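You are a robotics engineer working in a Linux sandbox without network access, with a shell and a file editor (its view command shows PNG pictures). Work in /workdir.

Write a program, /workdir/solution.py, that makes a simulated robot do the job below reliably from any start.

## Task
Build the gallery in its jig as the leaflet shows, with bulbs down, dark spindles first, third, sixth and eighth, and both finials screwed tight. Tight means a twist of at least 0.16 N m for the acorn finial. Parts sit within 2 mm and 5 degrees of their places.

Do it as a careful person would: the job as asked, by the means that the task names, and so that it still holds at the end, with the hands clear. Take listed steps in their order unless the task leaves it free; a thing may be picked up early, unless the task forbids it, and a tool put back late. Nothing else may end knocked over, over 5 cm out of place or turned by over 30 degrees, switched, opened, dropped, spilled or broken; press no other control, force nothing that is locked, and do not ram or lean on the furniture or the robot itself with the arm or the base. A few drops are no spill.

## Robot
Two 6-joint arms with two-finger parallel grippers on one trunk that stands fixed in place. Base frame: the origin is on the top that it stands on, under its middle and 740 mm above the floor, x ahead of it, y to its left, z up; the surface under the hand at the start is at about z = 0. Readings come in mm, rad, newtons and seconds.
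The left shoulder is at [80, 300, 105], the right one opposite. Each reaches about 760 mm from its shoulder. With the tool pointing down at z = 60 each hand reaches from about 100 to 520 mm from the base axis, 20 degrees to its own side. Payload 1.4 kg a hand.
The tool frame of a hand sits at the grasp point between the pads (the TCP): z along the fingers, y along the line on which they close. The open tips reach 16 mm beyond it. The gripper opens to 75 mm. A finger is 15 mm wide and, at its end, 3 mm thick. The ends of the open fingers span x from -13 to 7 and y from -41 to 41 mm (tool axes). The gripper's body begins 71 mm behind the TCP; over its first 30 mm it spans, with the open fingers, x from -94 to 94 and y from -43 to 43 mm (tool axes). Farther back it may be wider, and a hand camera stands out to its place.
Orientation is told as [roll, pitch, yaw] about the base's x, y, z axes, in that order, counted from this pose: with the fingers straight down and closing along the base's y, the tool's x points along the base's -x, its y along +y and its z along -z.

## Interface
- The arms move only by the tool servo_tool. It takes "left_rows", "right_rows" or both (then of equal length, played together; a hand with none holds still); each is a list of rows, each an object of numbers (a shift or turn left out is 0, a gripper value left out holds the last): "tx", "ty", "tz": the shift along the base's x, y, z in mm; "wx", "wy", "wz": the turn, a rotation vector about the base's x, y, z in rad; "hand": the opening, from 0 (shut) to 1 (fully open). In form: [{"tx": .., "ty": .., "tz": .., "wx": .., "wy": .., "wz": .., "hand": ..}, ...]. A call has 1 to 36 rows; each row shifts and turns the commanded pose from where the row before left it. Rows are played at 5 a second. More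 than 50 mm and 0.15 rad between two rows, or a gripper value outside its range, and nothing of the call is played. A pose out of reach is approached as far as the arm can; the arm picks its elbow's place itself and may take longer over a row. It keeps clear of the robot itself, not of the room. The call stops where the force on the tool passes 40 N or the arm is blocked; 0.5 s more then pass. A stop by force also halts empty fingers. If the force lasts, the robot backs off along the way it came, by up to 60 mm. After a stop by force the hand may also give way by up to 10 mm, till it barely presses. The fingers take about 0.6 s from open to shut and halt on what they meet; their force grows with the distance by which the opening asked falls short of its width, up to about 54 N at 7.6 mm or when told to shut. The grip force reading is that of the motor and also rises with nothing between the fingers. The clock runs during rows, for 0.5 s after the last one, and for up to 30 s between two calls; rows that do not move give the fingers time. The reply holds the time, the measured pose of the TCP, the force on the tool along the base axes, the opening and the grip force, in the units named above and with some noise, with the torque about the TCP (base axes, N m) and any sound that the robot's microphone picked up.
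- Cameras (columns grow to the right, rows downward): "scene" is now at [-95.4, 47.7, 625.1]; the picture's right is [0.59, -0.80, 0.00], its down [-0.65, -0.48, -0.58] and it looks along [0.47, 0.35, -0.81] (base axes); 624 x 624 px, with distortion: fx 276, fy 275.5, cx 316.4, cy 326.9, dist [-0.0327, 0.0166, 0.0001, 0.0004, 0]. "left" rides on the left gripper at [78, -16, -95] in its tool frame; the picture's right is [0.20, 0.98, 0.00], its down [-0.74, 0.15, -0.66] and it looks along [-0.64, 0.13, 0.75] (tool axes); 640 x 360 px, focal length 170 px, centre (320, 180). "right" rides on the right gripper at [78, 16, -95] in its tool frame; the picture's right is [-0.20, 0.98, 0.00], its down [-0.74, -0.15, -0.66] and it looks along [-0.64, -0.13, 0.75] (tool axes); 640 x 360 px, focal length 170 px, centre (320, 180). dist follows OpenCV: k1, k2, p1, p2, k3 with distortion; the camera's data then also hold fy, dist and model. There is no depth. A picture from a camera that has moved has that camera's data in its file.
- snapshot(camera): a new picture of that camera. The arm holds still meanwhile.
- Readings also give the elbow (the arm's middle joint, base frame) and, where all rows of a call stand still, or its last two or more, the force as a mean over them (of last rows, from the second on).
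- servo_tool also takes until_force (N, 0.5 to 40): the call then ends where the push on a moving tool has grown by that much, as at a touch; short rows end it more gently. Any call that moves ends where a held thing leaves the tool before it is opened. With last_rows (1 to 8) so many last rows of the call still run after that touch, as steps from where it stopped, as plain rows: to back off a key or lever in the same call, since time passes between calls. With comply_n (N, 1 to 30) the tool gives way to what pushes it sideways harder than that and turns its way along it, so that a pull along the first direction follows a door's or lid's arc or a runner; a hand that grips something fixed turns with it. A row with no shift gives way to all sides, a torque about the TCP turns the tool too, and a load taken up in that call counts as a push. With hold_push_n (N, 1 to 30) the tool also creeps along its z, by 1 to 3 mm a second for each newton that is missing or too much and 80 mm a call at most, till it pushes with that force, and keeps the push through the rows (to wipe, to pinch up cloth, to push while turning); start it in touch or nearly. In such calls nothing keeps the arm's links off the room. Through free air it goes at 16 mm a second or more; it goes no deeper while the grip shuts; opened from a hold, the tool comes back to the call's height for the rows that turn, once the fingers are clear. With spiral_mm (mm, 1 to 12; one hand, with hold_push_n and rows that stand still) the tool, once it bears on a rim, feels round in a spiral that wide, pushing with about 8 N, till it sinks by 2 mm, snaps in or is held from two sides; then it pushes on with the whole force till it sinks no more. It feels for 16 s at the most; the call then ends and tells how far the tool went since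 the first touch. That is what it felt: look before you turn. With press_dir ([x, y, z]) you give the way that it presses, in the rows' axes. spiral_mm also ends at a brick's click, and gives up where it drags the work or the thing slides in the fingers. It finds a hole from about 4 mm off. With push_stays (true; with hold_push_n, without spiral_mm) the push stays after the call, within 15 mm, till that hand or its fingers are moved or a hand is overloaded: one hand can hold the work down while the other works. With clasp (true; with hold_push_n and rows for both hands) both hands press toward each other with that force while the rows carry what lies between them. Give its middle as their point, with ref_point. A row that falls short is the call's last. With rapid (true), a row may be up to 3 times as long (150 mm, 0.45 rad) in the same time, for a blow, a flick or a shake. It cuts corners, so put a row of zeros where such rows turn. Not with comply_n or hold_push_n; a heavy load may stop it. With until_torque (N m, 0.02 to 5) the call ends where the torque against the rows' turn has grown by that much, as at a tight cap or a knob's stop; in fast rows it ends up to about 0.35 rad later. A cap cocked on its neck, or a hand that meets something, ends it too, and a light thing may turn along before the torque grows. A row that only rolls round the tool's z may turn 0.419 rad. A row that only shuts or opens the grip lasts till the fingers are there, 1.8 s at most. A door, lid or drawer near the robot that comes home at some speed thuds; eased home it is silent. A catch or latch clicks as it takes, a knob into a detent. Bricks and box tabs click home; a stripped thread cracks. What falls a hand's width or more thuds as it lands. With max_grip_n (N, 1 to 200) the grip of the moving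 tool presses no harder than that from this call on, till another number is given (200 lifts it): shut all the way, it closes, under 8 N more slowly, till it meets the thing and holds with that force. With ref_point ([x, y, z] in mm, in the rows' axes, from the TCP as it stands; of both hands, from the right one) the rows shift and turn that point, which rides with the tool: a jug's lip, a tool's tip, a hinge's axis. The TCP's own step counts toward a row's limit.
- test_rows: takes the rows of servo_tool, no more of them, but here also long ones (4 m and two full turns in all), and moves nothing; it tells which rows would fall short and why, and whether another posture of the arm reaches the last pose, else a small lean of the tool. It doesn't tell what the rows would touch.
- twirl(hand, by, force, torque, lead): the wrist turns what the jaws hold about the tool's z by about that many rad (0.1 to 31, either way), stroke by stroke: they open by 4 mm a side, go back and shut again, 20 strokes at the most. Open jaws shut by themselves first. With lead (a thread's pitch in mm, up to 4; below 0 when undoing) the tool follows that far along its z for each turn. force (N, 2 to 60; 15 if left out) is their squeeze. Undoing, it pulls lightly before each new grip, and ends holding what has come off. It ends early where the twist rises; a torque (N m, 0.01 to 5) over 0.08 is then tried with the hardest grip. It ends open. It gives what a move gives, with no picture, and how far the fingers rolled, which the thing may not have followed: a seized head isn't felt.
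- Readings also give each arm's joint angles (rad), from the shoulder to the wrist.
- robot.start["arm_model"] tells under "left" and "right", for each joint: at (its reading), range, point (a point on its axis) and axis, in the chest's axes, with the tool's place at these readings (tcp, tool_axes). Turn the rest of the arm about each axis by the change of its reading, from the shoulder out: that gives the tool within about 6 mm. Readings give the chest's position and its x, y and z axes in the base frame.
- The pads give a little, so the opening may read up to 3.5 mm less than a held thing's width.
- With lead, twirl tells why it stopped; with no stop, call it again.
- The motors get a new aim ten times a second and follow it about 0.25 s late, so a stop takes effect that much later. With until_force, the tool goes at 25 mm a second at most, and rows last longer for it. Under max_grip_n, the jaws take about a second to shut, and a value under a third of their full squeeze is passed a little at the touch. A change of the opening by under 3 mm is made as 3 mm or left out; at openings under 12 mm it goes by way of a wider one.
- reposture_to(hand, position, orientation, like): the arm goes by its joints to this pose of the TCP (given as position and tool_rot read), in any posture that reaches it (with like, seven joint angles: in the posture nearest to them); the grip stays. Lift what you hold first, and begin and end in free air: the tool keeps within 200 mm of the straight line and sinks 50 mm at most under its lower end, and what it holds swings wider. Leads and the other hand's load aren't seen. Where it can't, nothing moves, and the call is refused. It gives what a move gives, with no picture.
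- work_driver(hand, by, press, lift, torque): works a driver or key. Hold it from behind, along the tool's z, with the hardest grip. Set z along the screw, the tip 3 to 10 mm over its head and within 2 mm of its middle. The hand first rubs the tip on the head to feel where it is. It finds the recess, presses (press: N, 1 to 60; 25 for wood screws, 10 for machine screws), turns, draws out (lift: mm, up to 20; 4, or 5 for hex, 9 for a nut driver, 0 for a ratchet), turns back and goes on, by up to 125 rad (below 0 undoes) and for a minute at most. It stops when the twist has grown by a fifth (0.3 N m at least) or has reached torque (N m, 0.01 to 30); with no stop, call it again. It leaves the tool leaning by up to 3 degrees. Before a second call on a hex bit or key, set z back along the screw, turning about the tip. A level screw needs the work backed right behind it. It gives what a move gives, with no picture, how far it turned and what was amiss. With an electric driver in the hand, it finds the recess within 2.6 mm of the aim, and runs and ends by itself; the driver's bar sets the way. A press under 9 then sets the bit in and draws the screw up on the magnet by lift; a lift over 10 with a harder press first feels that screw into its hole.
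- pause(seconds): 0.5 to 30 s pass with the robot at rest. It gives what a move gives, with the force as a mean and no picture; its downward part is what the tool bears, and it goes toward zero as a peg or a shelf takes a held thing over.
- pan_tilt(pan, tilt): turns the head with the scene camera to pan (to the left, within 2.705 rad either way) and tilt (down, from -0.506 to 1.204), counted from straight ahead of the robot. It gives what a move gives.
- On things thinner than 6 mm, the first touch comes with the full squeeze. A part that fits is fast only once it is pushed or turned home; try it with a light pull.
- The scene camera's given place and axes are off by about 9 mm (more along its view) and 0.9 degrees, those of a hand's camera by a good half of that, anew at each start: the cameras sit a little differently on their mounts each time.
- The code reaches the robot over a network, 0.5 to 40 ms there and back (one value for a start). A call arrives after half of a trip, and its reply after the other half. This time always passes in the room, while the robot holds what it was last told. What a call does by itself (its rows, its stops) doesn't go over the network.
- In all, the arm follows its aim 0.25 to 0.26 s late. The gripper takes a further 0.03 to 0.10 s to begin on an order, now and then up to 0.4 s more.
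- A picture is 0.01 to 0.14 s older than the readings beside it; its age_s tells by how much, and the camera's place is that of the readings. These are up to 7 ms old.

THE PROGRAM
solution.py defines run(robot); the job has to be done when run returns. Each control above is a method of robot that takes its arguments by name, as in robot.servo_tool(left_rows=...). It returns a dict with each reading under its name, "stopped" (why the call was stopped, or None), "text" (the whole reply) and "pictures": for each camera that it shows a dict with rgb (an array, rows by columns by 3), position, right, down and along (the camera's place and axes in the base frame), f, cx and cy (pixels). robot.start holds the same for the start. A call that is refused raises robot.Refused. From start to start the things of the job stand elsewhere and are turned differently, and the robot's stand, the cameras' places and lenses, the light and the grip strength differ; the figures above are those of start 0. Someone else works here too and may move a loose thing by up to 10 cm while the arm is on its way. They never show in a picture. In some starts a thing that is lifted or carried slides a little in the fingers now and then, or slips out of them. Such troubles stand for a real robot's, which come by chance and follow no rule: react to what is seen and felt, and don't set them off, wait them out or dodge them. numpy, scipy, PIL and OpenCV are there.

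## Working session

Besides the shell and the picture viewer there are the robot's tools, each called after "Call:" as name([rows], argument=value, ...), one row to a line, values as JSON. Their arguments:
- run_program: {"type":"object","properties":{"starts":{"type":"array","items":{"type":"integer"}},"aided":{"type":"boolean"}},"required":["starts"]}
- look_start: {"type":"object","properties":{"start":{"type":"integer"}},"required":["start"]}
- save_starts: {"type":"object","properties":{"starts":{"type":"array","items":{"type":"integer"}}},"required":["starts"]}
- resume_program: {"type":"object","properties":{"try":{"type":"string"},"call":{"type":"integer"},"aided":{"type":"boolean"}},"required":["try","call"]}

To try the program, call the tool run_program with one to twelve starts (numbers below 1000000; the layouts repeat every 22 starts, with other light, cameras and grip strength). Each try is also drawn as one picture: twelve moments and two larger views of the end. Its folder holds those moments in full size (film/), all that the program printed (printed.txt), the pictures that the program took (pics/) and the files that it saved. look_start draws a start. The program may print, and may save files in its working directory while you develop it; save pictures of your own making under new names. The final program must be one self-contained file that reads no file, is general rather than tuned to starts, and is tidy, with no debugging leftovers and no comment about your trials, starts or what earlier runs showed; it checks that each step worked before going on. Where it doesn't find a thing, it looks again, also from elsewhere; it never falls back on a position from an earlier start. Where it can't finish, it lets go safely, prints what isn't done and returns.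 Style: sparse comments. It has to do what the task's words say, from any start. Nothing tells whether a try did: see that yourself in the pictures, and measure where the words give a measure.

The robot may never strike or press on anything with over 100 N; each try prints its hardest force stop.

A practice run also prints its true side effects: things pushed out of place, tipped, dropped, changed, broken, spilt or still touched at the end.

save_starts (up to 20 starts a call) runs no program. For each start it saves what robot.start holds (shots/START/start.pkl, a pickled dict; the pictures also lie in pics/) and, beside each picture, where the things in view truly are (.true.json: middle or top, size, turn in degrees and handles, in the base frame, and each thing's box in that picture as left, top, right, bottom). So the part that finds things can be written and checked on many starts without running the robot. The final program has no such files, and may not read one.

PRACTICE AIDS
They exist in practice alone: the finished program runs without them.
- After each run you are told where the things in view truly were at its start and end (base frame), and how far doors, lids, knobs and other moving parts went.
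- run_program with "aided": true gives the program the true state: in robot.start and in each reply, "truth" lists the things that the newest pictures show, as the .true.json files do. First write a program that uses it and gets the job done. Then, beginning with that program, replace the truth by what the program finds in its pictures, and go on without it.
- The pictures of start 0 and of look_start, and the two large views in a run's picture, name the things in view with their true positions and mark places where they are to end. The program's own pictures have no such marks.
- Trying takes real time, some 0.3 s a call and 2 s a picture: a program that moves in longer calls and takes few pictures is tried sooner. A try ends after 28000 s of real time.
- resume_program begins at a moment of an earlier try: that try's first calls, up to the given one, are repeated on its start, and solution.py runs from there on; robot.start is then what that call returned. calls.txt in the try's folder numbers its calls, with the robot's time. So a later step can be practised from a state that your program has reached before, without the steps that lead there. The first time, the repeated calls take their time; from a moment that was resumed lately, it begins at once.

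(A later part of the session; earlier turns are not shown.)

```bash
cd /workdir && cat src/i_hands.py
```

```text
# ---------------------------------------------------------------- taking and fitting

HOVER, FLEX, FAINT, HANGING = 14, 0.8, 0.55, 10


class Seat:
    """A place on a thing or on the table. What is put there first meets it by entry higher up, at the touch points."""

    def __init__(self, on, local, entry=0.0, touch=(0,)):
        self.on, self.local, self.entry, self.touch = on, local, entry, np.outer(touch, X)

    @property
    def T(self):
        return self.local if self.on is None else self.on.T @ self.local

    def over(self, arm, S, height, aside=0.0):
        """The tool's pose that has the held thing, turned by S, so high over this seat."""
        T = shifted(self.T @ S, Z * height + aside)
        return arm.eased(T @ inv(arm.held.T), T[:3, 3])

    def misfit(self, thing):
        """How far a thing is beside and above this seat, and by how much it leans."""
        here = inv(self.T) @ thing.place
        points = carry(here, self.touch * np.sign(here[0, 0])) - self.touch
        return norm(points[:, :2]).max(), points[:, 2].max(), lean(here)

    def holds(self, thing):
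        known = thing.T is not None and (self.on is None or self.on.T is not None)
        return known and thing.arm is None and np.less(self.misfit(thing), (3.5, 2.5, 0.08)).all()


def rise_over(thing, H):
    """How far the fingers have to rise from the grasp H to clear the thing."""
    near = carry(thing.place, thing.shape.cloud)
    near = near[norm((near - H[:3, 3])[:, :2]) < 50]
    return (near[:, 2].max() - carry(H, FINGER_TIP)[:, 2].min() + 8) / approach(H)[2]


def to_take(arm, room, thing, grip):
    """The cost of taking a thing with this grip, and the symmetry that goes with it. None where it can't be done."""
    poses = thing.T @ SYMMETRIES[thing.kind] @ grip.T
    rise = max(rise_over(thing, poses[poses[:, 2, 2].argmin()]), thing.sunk + HOVER)
    found = stance_for(arm, room, poses, grip.width + WIDE, (0, min(rise / 2, 15), rise))
    return found and (found[0], SYMMETRIES[thing.kind][found[1]])


def to_fit(arm, room, kind, seat, grasp, width):
    """The same for putting a thing into a seat."""
    top = seat.entry + HOVER
    found = stance_for(arm, room, seat.T @ TURNS[kind] @ grasp, width + AJAR, (0, 15, top / 2, top), seat.T[:3, 3] + Z * seat.entry)
    return found and (found[0], TURNS[kind][found[1]])


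def cheapest(options, count=1):
    return dict(sorted(options.items(), key=lambda item: item[1][0])[:count])


class Hands(Scout):
    """Takes things and puts them into their seats."""

    def takes(self, thing, ways, stand_in=None):
        """Those of the ways (arm, grip) in which a thing can be taken, with the cost added."""
        rooms = {arm: self.room(arm, thing, more=[stand_in or thing]) for arm in self.arms}
        found = {(arm, grip): to_take(arm, rooms[arm], stand_in or thing, grip) for arm, grip in ways}
        return {way: (ways[way][0] + take[0], take[1]) for way, take in found.items() if take}

    def fits(self, thing, seat, ways):
        rooms = {arm: self.room(arm, thing) for arm in self.arms}
        found = {(arm, grip): to_fit(arm, rooms[arm], thing.kind, seat, grip.T, grip.width) for arm, grip in ways}
        return {way: (ways[way][0] + fit[0], ways[way][1]) for way, fit in found.items() if fit}

    def stops(self, thing):
        """Free places where a thing can be put down for a while."""
        known, kind = self.known(thing), thing.kind
        room, spots, ring = self.room(self.active, thing), [], spokes(12)
        for arm, bearing, radius in product(self.arms, np.arange(-1.2, 1.7, 0.15), (260, 310, 360, 410)):
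            spot = base_of(arm.side) + turn(Z * bearing * arm.side)[:, 0] * radius
            patch = spot + np.vstack([ring * 25, ring * 50])
            heights = level(known, patch)
            if np.ptp(heights) == 0 and heights[0] < JIG_TOP and on_table(spot + ring * 90).all():
                spot[2] = heights[0]
                free = min(room.clearance(spot + ring * r + Z * r * 0.6, 0, r * 0.55) / r for r in (12, 30, 60, 100, 150))
                spots.append((abs(radius - 330) / 400 + norm(spot - thing.middle) / 1500 - 4 * free, spot))
        chosen = []
        for _, spot in sorted(spots, key=lambda s: s[0]):
            if len(chosen) < 5 and all(norm(spot - other) > 90 for other in chosen):
                chosen.append(spot)
        rests = [(rest, 12 if lean(rest) > 0.8 else 1) for rest in RESTS[kind][kind == 'spindle':2]] if kind in SMALL else [(pose(), 12)]
        seats = [Seat(None, flat(*spot, 2 * np.pi * k / count) @ rest) for spot in chosen for rest, count in rests for k in range(count)]
        if kind == 'spindle':
            seats += [seat for stand in known if stand.kind == 'stand' for seat in rack(stand)]
        return [seat for seat in seats if room.clearance(carry(shifted(seat.T, Z * (seat.entry + 6)), thing.shape.cloud)) > 4]

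    def plan(self, thing, seat, tried):
        """Arm, grip, symmetry and where to go: to the seat, or else to a stop where the thing can be taken anew."""
        def price(arm, grip):
            shunned = sum(2 * np.exp(-3 * abs(grip.tilt - g.tilt)) for a, g in tried[1:] if a is arm)
            return grip.cost + 1.5 * (arm is not self.active) + shunned

        ways = {way: (price(*way), None) for way in product(self.arms, GRIPS[thing.kind])}
        for limit in (1.5, np.inf):
            takes = self.takes(thing, {way: known for way, known in ways.items() if known[0] < limit})
            options = [(cost, *way, S, seat) for way, (cost, S) in self.fits(thing, seat, takes).items()]
            if any(option[0] < 4 for option in options):
                break
        if takes and not any(option[0] < 10 for option in options):
            takes, onward = cheapest(takes, 10), cheapest(self.fits(thing, seat, ways), 24)
            for stop in self.stops(thing):
                for way, (cost, S) in cheapest(self.fits(thing, stop, takes)).items():
                    stand_in = Thing(thing.kind)
                    stand_in.T = stop.T
                    rest = min([again for again, _ in self.takes(thing, onward, stand_in).values()], default=50)
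                    options.append((0.5 * cost + rest + 3, *way, S, stop))
        if not options:
            raise Trouble(f'there is no grasp for the {thing.kind}')
        return min(options, key=lambda option: option[0])[1:]

    def confirm(self, arm, thing):
        """Looks whether a thing is still where it is believed to be."""
        base = thing.base
        if base is thing and thing.kind not in LEVELS:
            self.world.loosen(thing, doubt(1.5, 0, 0, 0.005))
        self.look(arm)
        if base.kind in LEVELS and not self.shown(base):
            self.trace(base)
            raise Trouble(f'the {base.kind} had been moved')
        if thing.kind in GRIPS and arm.held is None and thing.match < GONE:
            here, width = arm.tool, arm.width
            if not self.verify(arm, thing):
                raise Trouble(f'the {thing.kind} is not where it was')
            self.travel(arm, here, width)

    def verify(self, arm, thing):
        """Looks at a thing from up to three sides. One that is not there counts as lost."""
        sights = []
        for aside in (0, -0.9, 0.9):
            if self.peek(arm, thing.middle, [aside], 110 if thing.kind in SMALL else 190):
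                sights.append((thing.match, thing.share))
                if thing.match > 0.7:
                    return True
        if rating(sights) < GONE and sum(share for _, share in sights) > 0.2:
            thing.lose()
            thing.blanks += (thing.last_seen,)
        return thing.T is not None

    def take(self, arm, thing, grip, S):
        def over(height):
            H = thing.T @ S @ grip.T
            H = shifted(H, approach(H) * height)
            return arm.eased(H, H[:3, 3])

        rise = rise_over(thing, over(0))
        headroom = carry(thing.T, thing.shape.cloud)[:, 2].max() + 25 - over(rise)[2, 3]
        if headroom > 30:
            self.travel(arm, arm.true(raised(arm.aim(over(rise)), arm.side, headroom))[0], grip.width + WIDE)
            self.confirm(arm, thing)
        self.travel(arm, over(rise), grip.width + WIDE)
        self.confirm(arm, thing)
        if norm(gap(arm.tool, over(rise))[:3]) > 2.5:
            arm.go(over(rise))
        arm.steer(over(4), step=10)
        self.confirm(arm, thing)
        arm.settle(over(0))
        ideal, before, lift = inv(grip.T), arm.tool, max(thing.sunk + HOVER, 20)
        arm.grip(0)
        if not grip.feels(arm.width):
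            arm.grip(grip.width + WIDE)
            arm.go(over(rise))
            self.verify(arm, thing)
            raise Trouble(f'the fingers have missed the {thing.kind}')
        T = nudged(ideal, gap(ideal, inv(before) @ thing.T @ S) * [1, 0, 1, 0, 1, 0])
        self.world.put(thing, T, np.diag(np.array([0.7, 0.4, 0.6, 0.01, 0.012, 0.01]) ** 2), arm=arm)
        arm.held, arm.hold, thing.sunk = thing, grip, 0
        H = shifted(arm.tool, Z * lift)
        arm.go(arm.eased(H, H[:3, 3]), step=8)

    def slacken(self, thing, slide, pivot):
        """Allows for a held thing having slid downward and pivoted between the pads."""
        M, down = lever(thing.T[:3, 3] - Z * 9), thing.arm.tool[2, :3] * [1, 0, 1]
        cov = np.diag(np.array([0.1 + slide / 6, 0.03, 0.1 + slide / 6, 0.002, 0.003 + pivot, 0.002]) ** 2)
        cov[:3, :3] += np.outer(down, down) * slide ** 2
        self.world.loosen(thing, M @ cov @ M.T)

    def regard(self, arm):
        """Looks at the thing in the hand. Returns whether it has shifted there."""
        world, thing, view = self.world, arm.held, arm.snapshot()
        before, trials = world.remember(), []
        for slide, pivot, handicap in ((0, 0, 0), (4, 0, 0.13), (0, 0.15, 0.16), (8, 0.3, 0.2)):
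            if not trials or max(trial[0] for trial in trials) < 0.75:
                world.recall(before)
                self.slacken(thing, slide, pivot)
                self.study(view)
                trials.append((thing.match - handicap, handicap > 0, world.remember()))
        _, shifted_in_hand, memory = max(trials, key=lambda trial: trial[0])
        world.recall(memory)
        return shifted_in_hand

    def fit(self, arm, seat):
        """Brings the held thing to a seat, feels it in, presses it home and lets go."""
        thing, grip, bias = arm.held, arm.hold, 0.0

        def over(height, aside=0.0):
            return seat.over(arm, S, height + bias, aside)

        def height():
            return carry(thing.place, thing.shape.middle)[2] - carry(seat.T, thing.shape.middle)[2] - bias

        def press(to, aside):
            """Goes down to a height; where it lags, it pushes harder and makes up for the wrist's give."""
            T, push = over(to, aside), arm.allowance
            for _ in range(3):
                arm.go(nudged(T, push), step=2.5)
                if not max(to + 1.4, 1) < height() < max(to + 3.8, HANGING) or arm.force[2] > 7:
                    break
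                push = push + gap(arm.tool, T) * [1, 1, 0, 1, 1, 1] - [0, 0, 2.5, 0, 0, 0]
            return height() - to

        def line_up(rim, aside):
            for above in (3, 2, 1.8, 1.7, 1.6, 1.5):
                arm.steer(over(rim + above, aside))
                beside = carry(thing.place, seat.touch) - carry(seat.T @ S, seat.touch) - aside
                if above < 3 and norm(beside[:, :2]).max() < 0.6:
                    break

        for _ in range(3):
            found = to_fit(arm, self.room(arm), thing.kind, seat, inv(thing.T), grip.width)
            if not found:
                raise Trouble(f'the {thing.kind} is held badly')
            S = found[1]
            self.travel(arm, over(seat.entry + HOVER))
            if not self.regard(arm):
                break
        if seat.on is not None and not self.shown(seat.on.base):
            self.confirm(arm, seat.on)
        if 0 < seat.entry < 5:
            # So shallow an entry can only be told from a touch on the rim beside it.
            aside = unit(arm.tool[:3, 1] * [1, 1, 0]) * 6.5
            arm.steer(over(seat.entry + 4.5, aside), step=5)
            bias = np.clip(press(seat.entry - 4, aside) - 4 + FLEX, -2, 4)
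            arm.go(over(seat.entry + 8, aside), step=5)
        aside = np.zeros(3)
        for attempt in range(12 if seat.entry else 0):
            aside = spiral(attempt - 1) * 0.55
            arm.steer(over(seat.entry + 4.5, aside), step=5)
            self.regard(arm)
            line_up(seat.entry, aside)
            if press(seat.entry - 4, aside) < 1.4:
                break
            self.slacken(thing, max(abs(height() + FLEX - seat.entry) - 1, 0), 0.02 * (thing.kind != 'finial'))
            arm.go(over(seat.entry + 8, aside), step=5)
            if thing.match < FAINT:
                raise Trouble(f'the {thing.kind} is held badly')
        else:
            if seat.entry:
                arm.go(over(seat.entry + HOVER), step=5)
                raise Trouble(f'the {thing.kind} does not go in')
            arm.steer(over(3), step=5)
        snags, home = 0, -3.5 if seat.entry else -1.5
        while snags < 2 + seat.entry / 8:
            goal = max(height() - 6, home)
            short = press(goal, aside)
            if (goal == home or snags) and height() < 1 + min(snags, 3):
                break
            if short > 2.5:
                snags, ledge = snags + 1, height()
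                press(ledge + 2, aside)
                self.slacken(thing, 0, 0.03)
                self.regard(arm)
                aside = spiral(snags - 1) * 0.5
                if ledge > HANGING:
                    line_up(ledge + FLEX, aside)
        left = height()
        press(max(left + 1.5, -0.5), aside)
        self.let_go(arm, seat, S, left)

    def let_go(self, arm, seat, S, left):
        thing, H = arm.held, arm.tool
        H, arm.held = shifted(H, approach(H) * rise_over(thing, H)), None
        tilt, yaw = (0.02, 1e-4) if thing.kind in SMALL else (0.004, 0.004)
        cov = doubt(0.5, 1.5 + np.clip(left, 0, HANGING) / 2, tilt, yaw) if seat.entry else resting(thing.shape, seat.T, 2)
        self.world.put(thing, seat.T @ S, cov, on=seat.on)
        thing.sunk = seat.entry
        arm.grip(arm.hold.width + AJAR)
        arm.go(arm.eased(H, H[:3, 3]), step=10)
        self.look(arm)
        if not seat.entry:
            thing.lose()
        elif left > HANGING:
            self.seek_over(thing, seat, left)
        elif not (thing.match > SEEN and seat.holds(thing)):
            self.verify(arm, thing)

    def seek_over(self, thing, seat, highest):
        """Looks whether a thing that came free so high over a seat has slid home, or hangs on its way there."""
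        world, small = self.world, thing.kind in SMALL

        def hang(height):
            loose = min(height, 5) / thing.shape.radius / 2
            world.put(thing, shifted(seat.T, Z * height), doubt(0.6, 2, 0.01 + loose, 1e-4 if small else 0.004), on=seat.on)
            thing.sunk = seat.entry - height

        hang(highest)
        views = self.peek(self.active, thing.middle - Z * highest / 2, (-0.9, 0, 0.9), 130 if small else 190)
        thing.lose()
        trials = [(SEEN, world.remember())]
        for height in np.linspace(0, highest, int(highest / 5 + 1.5)):
            hang(height)
            score = rating(sight for view in views for sight in world.review(view, [thing]).values())
            if height == 0 or seat.misfit(thing)[1] > 4:
                trials.append((score - 0.05 * (height > 0), world.remember()))
            world.recall(trials[0][1])
        world.recall(max(trials, key=lambda trial: trial[0])[1])

    def recover(self, thing, seat):
        """Finds a lost thing: at its seat if it was lost there, else on the table."""
        off = thing.last_seen - carry(seat.T, thing.shape.middle)
        if norm(off[:2]) < 15:
            self.seek_over(thing, seat, np.clip(off[2], 0, seat.entry))
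        if thing.T is None:
            self.locate(thing)

    def set_down(self, arm):
        """Puts the held thing down at the best stop to which there is a way."""
        thing, room = arm.held, self.room(arm)
        fits = {stop: to_fit(arm, room, thing.kind, stop, inv(thing.T), arm.hold.width) for stop in self.stops(thing)}
        for stop, (_, S) in cheapest({stop: (fit[0] + 3 * lean(stop.T), fit[1]) for stop, fit in fits.items() if fit}, 12).items():
            if self.try_travel(arm, stop.over(arm, S, stop.entry + HOVER)):
                return self.fit(arm, stop)
        raise Trouble(f'there is no place to put the {thing.kind} down')

    def install(self, thing, seat):
        """Brings a thing into its seat, in as many goes as it takes."""
        setbacks, tried = [], []
        for _ in range(20):
            if seat.holds(thing):
                return
            try:
                if thing.T is None:
                    self.recover(thing, seat)
                elif thing.arm is None:
                    arm, grip, S, target = self.plan(thing, seat, tried)
                    tried.append((arm, grip))
                    self.use(arm)
                    self.take(arm, thing, grip, S)
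                    self.fit(arm, target)
                elif len(setbacks) % 2 and thing.match > FAINT:
                    self.fit(thing.arm, seat)
                else:
                    self.set_down(thing.arm)
            except Trouble as trouble:
                setbacks.append(str(trouble))
                if setbacks.count(str(trouble)) > 5:
                    raise
                print(f'Trying again: {trouble}.')
        raise Trouble(f'the {thing.kind} does not get into its place')


def spiral(k):
    return turn(Z * k * 2.4)[:, 0] * np.sqrt(k + 1) * (k > 0)


def rack(stand):
    return [Seat(stand, flat(x, y, RACK_TOP - TENON), TENON) for x, y in RACK_HOLES]
```

```bash
cd /workdir && cat src/j_builder.py src/z_run.py; cat runs/047_start403/log.txt | tail -120
```

```text
# ---------------------------------------------------------------- the job

DARK_PLACES = (0, 2, 5, 7)
THREAD, PITCH, TIGHT = 6.4, 1.0, 0.28
NOTCH, SKIM = 0.15, 2.5


class Step:
    """A seat and the parts that may go there. part is the one that sits there."""

    def __init__(self, name, parts, seat):
        self.name, self.parts, self.seat, self.part = name, parts, seat, None


class Builder(Hands):
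    """Builds the gallery in the leaflet's order."""

    def __init__(self, robot):
        super().__init__(robot)
        self.jig, self.foot, self.top = (self.new(kind) for kind in ('jig', 'foot rail', 'top rail'))
        self.posts, self.finials = ([self.new(kind) for _ in RODS] for kind in ('post', 'finial'))
        self.dark, self.pale, foot, rim = [], [], self.foot, FOOT_HIGH + POST_HIGH
        self.stages = [
            [Step('foot rail', [foot], Seat(self.jig, flat(0, 0, JIG_TOP), 9, RODS))],
            [Step(f'spindle {k + 1}', self.dark if k in DARK_PLACES else self.pale, Seat(foot, flat(x, 0, FOOT_HIGH - TENON), TENON))
             for k, x in enumerate(HOLES)],
            [Step(f'end post {k + 1}', self.posts, Seat(foot, flat(x, 0, FOOT_HIGH), ROD_HIGH - FOOT_HIGH)) for k, x in enumerate(RODS)],
            [Step('top rail', [self.top], Seat(foot, flat(0, 0, rim), ROD_HIGH - rim, RODS))],
            [Step(f'finial {k + 1}', self.finials, Seat(self.top, flat(x, 0, TOP_HIGH), ROD_HIGH - rim - TOP_HIGH))
             for k, x in enumerate(RODS)]]
        self.steps = sum(self.stages, [])

    def survey(self):
        world, (left, right) = self.world, self.arms
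        for arm in self.arms:
            arm.follow([raised(arm.q, arm.side, 40)])
        right.follow([joints(stance(right.side, *PARK['right']), right.side)])
        views, left.ready, stand = self.sweep(left), True, self.new('stand')
        self.find_from_above([self.jig, stand])
        sights = [world.review(view, self.known() + [None]) for view in views]
        for thing in (self.jig, stand):
            if rating(seen[thing] for seen in sights if thing in seen) < SEEN and not self.find(left, thing, views):
                self.locate(thing)
        spindles = [self.new('spindle') for _ in RACK_HOLES]
        for spindle, seat in zip(spindles, rack(stand)):
            world.put(spindle, seat.T, doubt(0.7, 0.3, 0.02, 1e-4), on=stand)
            spindle.sunk = seat.entry
        for view in views:
            world.review(view, spindles)
        sorted_out = self.sort_by_shade(spindles, views)
        self.find(left, self.new('leaflet'), views)
        if not self.find(left, self.foot, views):
            self.locate(self.foot)
        board = self.new('board')
        for thing in (self.top, board, *self.finials, *self.posts):
            thing.last_seen = (self.foot if board.T is None else board).middle
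            if not self.find(self.active, thing, views, around(thing.last_seen, 300)) and thing is not board:
                self.locate(thing)
        if not sorted_out and not self.sort_by_shade(spindles, self.peek(self.active, stand.middle, (-0.8, 0, 0.8), 170)):
            raise Trouble('dark and pale spindles cannot be told apart')

    def sort_by_shade(self, spindles, views):
        """Returns whether the views tell the dark spindles from the pale ones."""
        light = np.array([tone(views, carry(spindle.T, Z * 55))[0] for spindle in spindles])
        order, count = np.argsort(light), len(DARK_PLACES)
        self.dark[:], self.pale[:] = [spindles[k] for k in order[:count]], [spindles[k] for k in order[count:]]
        return light.min() > 0 and light[order[count]] > 1.2 * light[order[count - 1]]

    def stroke_for(self, finial, seat):
        """Arm, grip, and the first and last azimuth of the longest clockwise stroke that can be made on a finial."""
        best = (0,)
        for arm, grip in product(self.arms, GRIPS['finial'][:len(STEEP)]):
            room, first, before = self.room(arm, finial), None, None
            for angle in np.arange(3 * np.pi, -np.pi, -NOTCH):
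                H = seat.T @ flat(0, 0, SKIM, angle) @ grip.T
                q, up = arm.aim(H), arm.aim(shifted(H, Z * 10))
                if (min(leeway(q), leeway(up)) < 0.07 or q[2] < 0.7 or room.hand_clearance(H, arm.side, grip.width + WIDE) < 1
                        or arm_room(room, q, arm.side) < 1):
                    first = None
                    continue
                first, before = angle if first is None or np.abs(q - before).max() > 0.5 else first, q
                merit = (first - angle - 0.3) / (1 + grip.cost + (arm is not self.active))
                if merit > best[0]:
                    best = merit, arm, grip, first, angle
        if len(best) == 1:
            raise Trouble('the finial is out of reach for screwing')
        return best[1:]

    def screw(self, finial, seat):
        """Turns a finial down stroke by stroke, until the twist has grown by TIGHT over that of the free thread."""
        arm, grip, first, last = self.stroke_for(finial, seat)
        self.use(arm)

        def at(angle, lift=0.0, back=0.0):
            H = seat.T @ flat(0, 0, SKIM + lift, angle) @ grip.T @ pose(Z * -back / np.cos(grip.tilt))
            return arm.eased(H, H[:3, 3])

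        def swing_to(start, end, lift):
            angles = np.linspace(start, end, int(abs(end - start) / 0.142) + 2)[1:]
            if not arm.play([chain(arm.aim(at(angle, lift)), arm.side)[0] for angle in angles]):
                raise Trouble('the arm was stopped while screwing')
            return end

        rise, ajar = rise_over(finial, at(first)), grip.width + WIDE - 2
        self.travel(arm, at(first, back=rise), ajar)
        self.confirm(arm, finial)
        arm.go(at(first, 3), step=8)
        self.look(arm)
        angle, height, free, excess, tight = first, np.clip(seat.misfit(finial)[1], 0, THREAD), [], [0.0], False
        try:
            while height > -3 * PITCH and not tight:
                arm.settle(at(first))
                arm.grip(0)
                if not grip.feels(arm.width):
                    raise Trouble('the fingers have missed the finial')
                twists, lift, excess = [], -0.5, [min(excess[-1], TIGHT / 2)]
                while angle > last + 0.03 and not tight:
                    step = min(1.4 if height > 2 else np.interp(excess[-1], (0.06, 0.08, 0.25), (0.28, 0.12, 0.07)), angle - last)
                    angle, drop = swing_to(angle, angle - step, lift), step / 2 / np.pi * PITCH
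                    finial.T = shifted(finial.T, -Z * np.clip(seat.misfit(finial)[1], 0, drop))
                    height, lift = height - drop, np.clip(lift + 0.08 * (arm.force[2] - 2), -1.5, 2)
                    twist = arm.torque[2] + np.cross(arm.tool[:3, 3] - seat.T[:3, 3], arm.force)[2] / 1000
                    usual = [m for a, m in free if abs(a - angle) < 0.3] or [m for _, m in free] or [0.1]
                    twists.append((angle, twist))
                    excess.append(twist - np.median(usual))
                    tight = np.mean(excess[-2:]) > TIGHT
                free += twists if height > 1 or excess[-1] < 0.07 else []
                if not tight:
                    arm.grip(ajar)
                    angle = swing_to(angle, first, 3)
                    if not self.glance(arm, self.jig):
                        raise Trouble('the gallery has shifted')
        finally:
            arm.grip(ajar)
            arm.go(at(angle, back=rise), step=10)
            self.world.loosen(self.jig, doubt(1, 0, 0, 0.005))
            self.world.loosen(finial, doubt(0.2, 1 if tight else 4, 0.005, 0))
        self.look(arm)
        return tight and (height < 1.5 or self.verify(arm, finial) and seat.holds(finial))

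    def fasten(self, finial, seat):
        perch = Seat(seat.on, seat.local @ pose(Z * THREAD), seat.entry - THREAD)
        for _ in range(5):
            self.world.loosen(seat.on, doubt(0.7, 0.2, 0.002, 0.004))
            if finial.on is not seat.on:
                self.install(finial, perch)
            try:
                if self.screw(finial, seat):
                    return
            except Trouble as trouble:
                print(f'Trying again: {trouble}.')
        raise Trouble('a finial does not get tight')

    def complete(self, stage):
        """Takes the steps of a stage that are still open, from the jig's far end to its near end."""
        along = self.jig.T[:3, 0] * np.sign(self.jig.T[:3, 0] @ (self.jig.middle - base_of(1)))
        for step in sorted(stage, key=lambda step: -step.seat.T[:3, 3] @ along):
            if step.part is None:
                spare = [part for part in step.parts if all(part is not other.part for other in stage)]
                part = min(spare, key=lambda t: np.inf if t.T is None else norm(t.middle - base_of(self.active.side)))
                (self.fasten if part.kind == 'finial' else self.install)(part, step.seat)
                step.part = part

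    def inspect(self):
        """Looks the gallery over, and opens again the steps whose part is not in its seat on the foot rail."""
        arm, sighted = self.active, set()
        for x, aside in ((-70, -0.7), (0, 0), (70, 0.7)):
            self.peek(arm, carry(self.foot.T, (x, 0, 50)), [aside], 150)
            sighted |= {thing for thing in self.known() if thing.match > SEEN}
        for step in self.steps[1:]:
            part = step.part
            if part and not (part in sighted and step.seat.holds(part) or self.verify(arm, part) and step.seat.holds(part)):
                step.part = None

    def build(self):
        """What the top rail will close in is inspected before that goes on."""
        for stages in (self.stages[:3], self.stages):
            for stage in stages:
                self.complete(stage)
            self.inspect()

    def withdraw(self):
        """Puts down what is still held, and takes the hand away."""
        arm = self.active
        for _ in range(2):
            if arm.held is not None:
                with suppress(Trouble):
                    self.set_down(arm)
        with suppress(Trouble):
            if arm.held is not None:
                arm.go(shifted(arm.tool, -Z * arm.tool[2, 3]), step=10, until_force=6)
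                arm.held = None
                arm.grip(arm.width + AJAR)
        with suppress(Trouble):
            if not self.try_travel(arm, stance(arm.side, *PARK[arm.name])):
                arm.follow([raised(joints(arm.sent, arm.side), arm.side, 60)])


def run(robot):
    builder = Builder(robot)
    try:
        builder.survey()
        builder.build()
    except Trouble as trouble:
        print(f'Giving up: {trouble}.')
    finally:
        builder.withdraw()
    undone = [step.name for step in builder.steps if step.part is None]
    print(f'Not done: {", ".join(undone)}.' if undone else 'The gallery is built.')
ENV {'OPENBLAS_NUM_THREADS': '1', 'OMP_NUM_THREADS': '1'} 2
PLAN post [ 77. 836.  11.] lean 91 left tilt -50 cost 2.9 z [-0.11  0.64 -0.76] yz 0.00 direct 0.2s
  look 1 [336] t498 [-0.4  0.1  0.3  0.6 -0.4  2. ] po79 bo100 
  look 2 [339] t501 [-0.2 -0.   0.2  0.1  0.1  0.7] po89 bo94 
  look 3 [346] t514 [ 0.1 -0.1 -0.1 11.3  2.9  4.6] ji95 fo79 po76 *po89 st88 sp71 sp86 sp77 sp67 sp75 sp86 sp83 sp83 le97 [-0.  -0.  -0.3  0.8  4.8  0.9]
  look 4 [348] t516 [ 0.   0.   0.  -1.4  0.3  1.4] ji95 fo66 po80 *po86 st90 sp84 sp85 sp82 sp66 sp79 sp86 sp78 sp78 le100 [ 0.1 -0.2 -0.1  1.6  1.3  1.9]
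    press [351] to z 188.9 miss [-0.7  0.1 -1.4 -8.  13.1  0.3] F [1. 1. 2.] w 21.2
    press [352] to z 182.2 miss [ -0.9  -0.3  -1.3 -10.   10.4   0.9] F [ 1.  1. -0.] w 21.2
    press [353] to z 175.7 miss [-1.2 -0.4 -0.9 -7.9  9.7  1.2] F [ 1. -1.  0.] w 21.2
TRIAL [0] h 68.2
OFF [0.2 0.1 0. ]
    press [356] to z 182.8 miss [-0.4 -1.4 -0.7 -7.8  4.6  2.8] F [1. 1. 0.] w 21.2
    press [357] to z 176.7 miss [ 0.5 -0.7  0.6 -9.  -3.  -3.8] F [ 0. -1.  2.] w 21.2
TRIAL [0, 0] h 70.7
OFF [ 0.2 -0.6  0. ]
    press [360] to z 182.5 miss [ -0.6  -1.3  -1.2 -12.5   7.   -1. ] F [ 2.  0. -1.] w 21.2
    press [361] to z 176.1 miss [ 0.3 -1.1 -0.7 -7.7  5.3  1.2] F [-0.  0.  0.] w 21.2
TRIAL [0, 0, 0] h 68.8
OFF [0.4 0.2 0. ]
    press [364] to z 183.5 miss [  1.3   0.5   2.9  31.3   2.1 -27.9] F [-0. -2.  3.] w 21.2
    press [365] to z 181.0 miss [  2.2  -0.5   3.8  47.    1.5 -38.7] F [ 0. -1.  2.] w 21.2
    press [366] to z 178.0 miss [  0.2  -0.2   0.8   6.1   3.8 -10.8] F [ 1. -1. -0.] w 21.2
TRIAL [0, 0, 0, 0] h 72.1
OFF [-0.2  0.   0. ]
    press [369] to z 181.8 miss [  1.3   0.5   2.9  27.8   4.3 -16.8] F [-1.  1.  0.] w 21.2
    press [370] to z 176.8 miss [  0.5  -0.    1.6   9.8   2.4 -16.4] F [1. 0. 1.] w 21.2
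TRIAL [0, 0, 0, 0, 0] h 71.7
OFF [-0.  -0.1  0. ]
    press [373] to z 180.5 miss [  1.2   0.6   4.1  25.    0.6 -19. ] F [-0.  0.  3.] w 21.2
    press [374] to z 175.9 miss [  1.4  -0.5   2.2  13.4   0.6 -13.2] F [ 0.  1. -2.] w 21.2
TRIAL [0, 0, 0, 0, 0, 0] h 71.5
OFF [-0.4  0.3  0. ]
    press [377] to z 179.6 miss [  1.5   0.8   4.2  27.8  -3.2 -23.8] F [-0.  0.  4.] w 21.2
    press [378] to z 174.5 miss [  1.2  -0.6   2.   10.5  -3.1 -13.6] F [ 2. -1.  3.] w 21.2
TRIAL [0, 0, 0, 0, 0, 0, 0] h 69.9
OFF [-0.5  0.2  0. ]
    press [381] to z 178.7 miss [  1.5   0.2   2.8  25.1   3.9 -23.9] F [ 1. -1. -0.] w 21.2
    press [382] to z 171.8 miss [  1.3  -0.8   2.8   8.4 -11.7  -7.7] F [2. 0. 2.] w 21.2
TRIAL [0, 0, 0, 0, 0, 0, 0, 0] h 68.1
OFF [-0.1 -1.   0. ]
    press [385] to z 178.2 miss [  1.1   0.2   2.1  19.5   4.  -19.1] F [ 0. -2.  2.] w 21.2
    press [386] to z 170.9 miss [ 0.5 -0.4  1.5 -0.4 -4.4 -3.9] F [1. 1. 1.] w 21.2
TRIAL [0, 0, 0, 0, 0, 0, 0, 0, 0] h 65.8
    press [387] to z 163.0 miss [ 0.6 -0.3  0.7  0.3 -2.5  1.4] F [2. 1. 1.] w 21.2
    press [388] to z 154.5 miss [ 0.4 -0.5  1.5  1.8 -3.9 -0.1] F [ 1. -1.  2.] w 21.2
    press [389] to z 146.7 miss [ 0.4 -0.7  1.5  1.7 -4.  -0.2] F [2. 0. 1.] w 21.2
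    press [390] to z 138.9 miss [ 0.1 -0.1  1.3 -0.4 -5.3 -0.5] F [0. 0. 2.] w 21.2
    press [391] to z 131.0 miss [ 0.5 -0.2  2.3  0.5 -7.   1.3] F [0. 0. 2.] w 21.2
    press [392] to z 124.0 miss [ 0.6  0.2  1.3 -2.5 -6.5  2.3] F [ 1. -0.  2.] w 21.2
    press [393] to z 116.1 miss [ 0.5 -0.2  1.1 -2.6 -6.5  0.3] F [-1.  1.  2.] w 21.2
    press [394] to z 107.9 miss [ 0.7 -0.2  1.5 -1.7 -8.3  0.1] F [ 0. -1.  2.] w 21.2
    press [395] to z 100.2 miss [  1.6  -0.6   5.    9.3 -17.5  -8.4] F [ 1. -1.  4.] w 21.2
    press [396] to z 99.7 miss [  2.1  -0.4   5.4  14.3 -20.2  -8.8] F [-0. -1.  7.] w 21.2
    press [397] to z 103.5 miss [  1.5  -0.6   1.7   6.4 -16.1  -6.5] F [ 0.  0. -1.] w 21.2
  look 5 [400] t576 [ 0.7  0.4 -0.5  2.7  0.9  4.8] ji78 fo83 po88 po71 st91 sp79 sp75 sp86 sp54 sp86 sp78 sp83 sp69 le96 
LETGO post left -1.2 [ 0. -0.  0.] match 0.71
CHECKPOINT end post 1 call 400 t 576
  look 6 [403] t582 [ 0.9 -0.1 -0.   2.6 -0.8 -1.6] ji84 fo72 po65 st93 sp92 sp93 sp77 sp87 sp78 sp72 sp92 sp46 le63 bo100 
  look 7 [405] t585 [ 0.5 -0.4 -0.   0.1 -1.1 -2.7] ji91 fo72 to92 po85 po68 fi75 fi58 st97 sp92 sp57 sp85 sp86 sp80 sp89 sp88 sp69 le92 bo88 
  look 8 [407] t588 [ 0.4  0.1 -0.1  1.4 -0.9 -2.1] ji86 fo58 to59 po69 fi70 sp75 sp79 sp79 sp73 sp79 sp93 sp65 le91 bo79 
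INSPECT fl 0.3 0.4 | s1 0.4 -1.2 | s2 0.4 -0.8 | s3 0.5 -1.1 | s4 0.6 -1.1 | s5 0.6 -0.8 | s6 0.5 -1.2 | s7 0.3 -0.2 | s8 0.3 -0.6 | e1 0.5 1.2 | e2 0.5 -0.1 | tl - | f1 - | f2 -
```

```bash
cd /workdir && rm -rf /tmp/src_b48 && cp -r src /tmp/src_b48 && cat src/[a-z]_*.py > solution.py && cp solution.py /tmp/sol_048.py && python -m py_compile solution.py && wc solution.py && grep -n "open(\|pickle\|print(" solution.py
```

```text
  2076  13439 101812 solution.py
1856:                print(f'Trying again: {trouble}.')
2018:                print(f'Trying again: {trouble}.')
2072:        print(f'Giving up: {trouble}.')
2076:    print(f'Not done: {", ".join(undone)}.' if undone else 'The gallery is built.')
```

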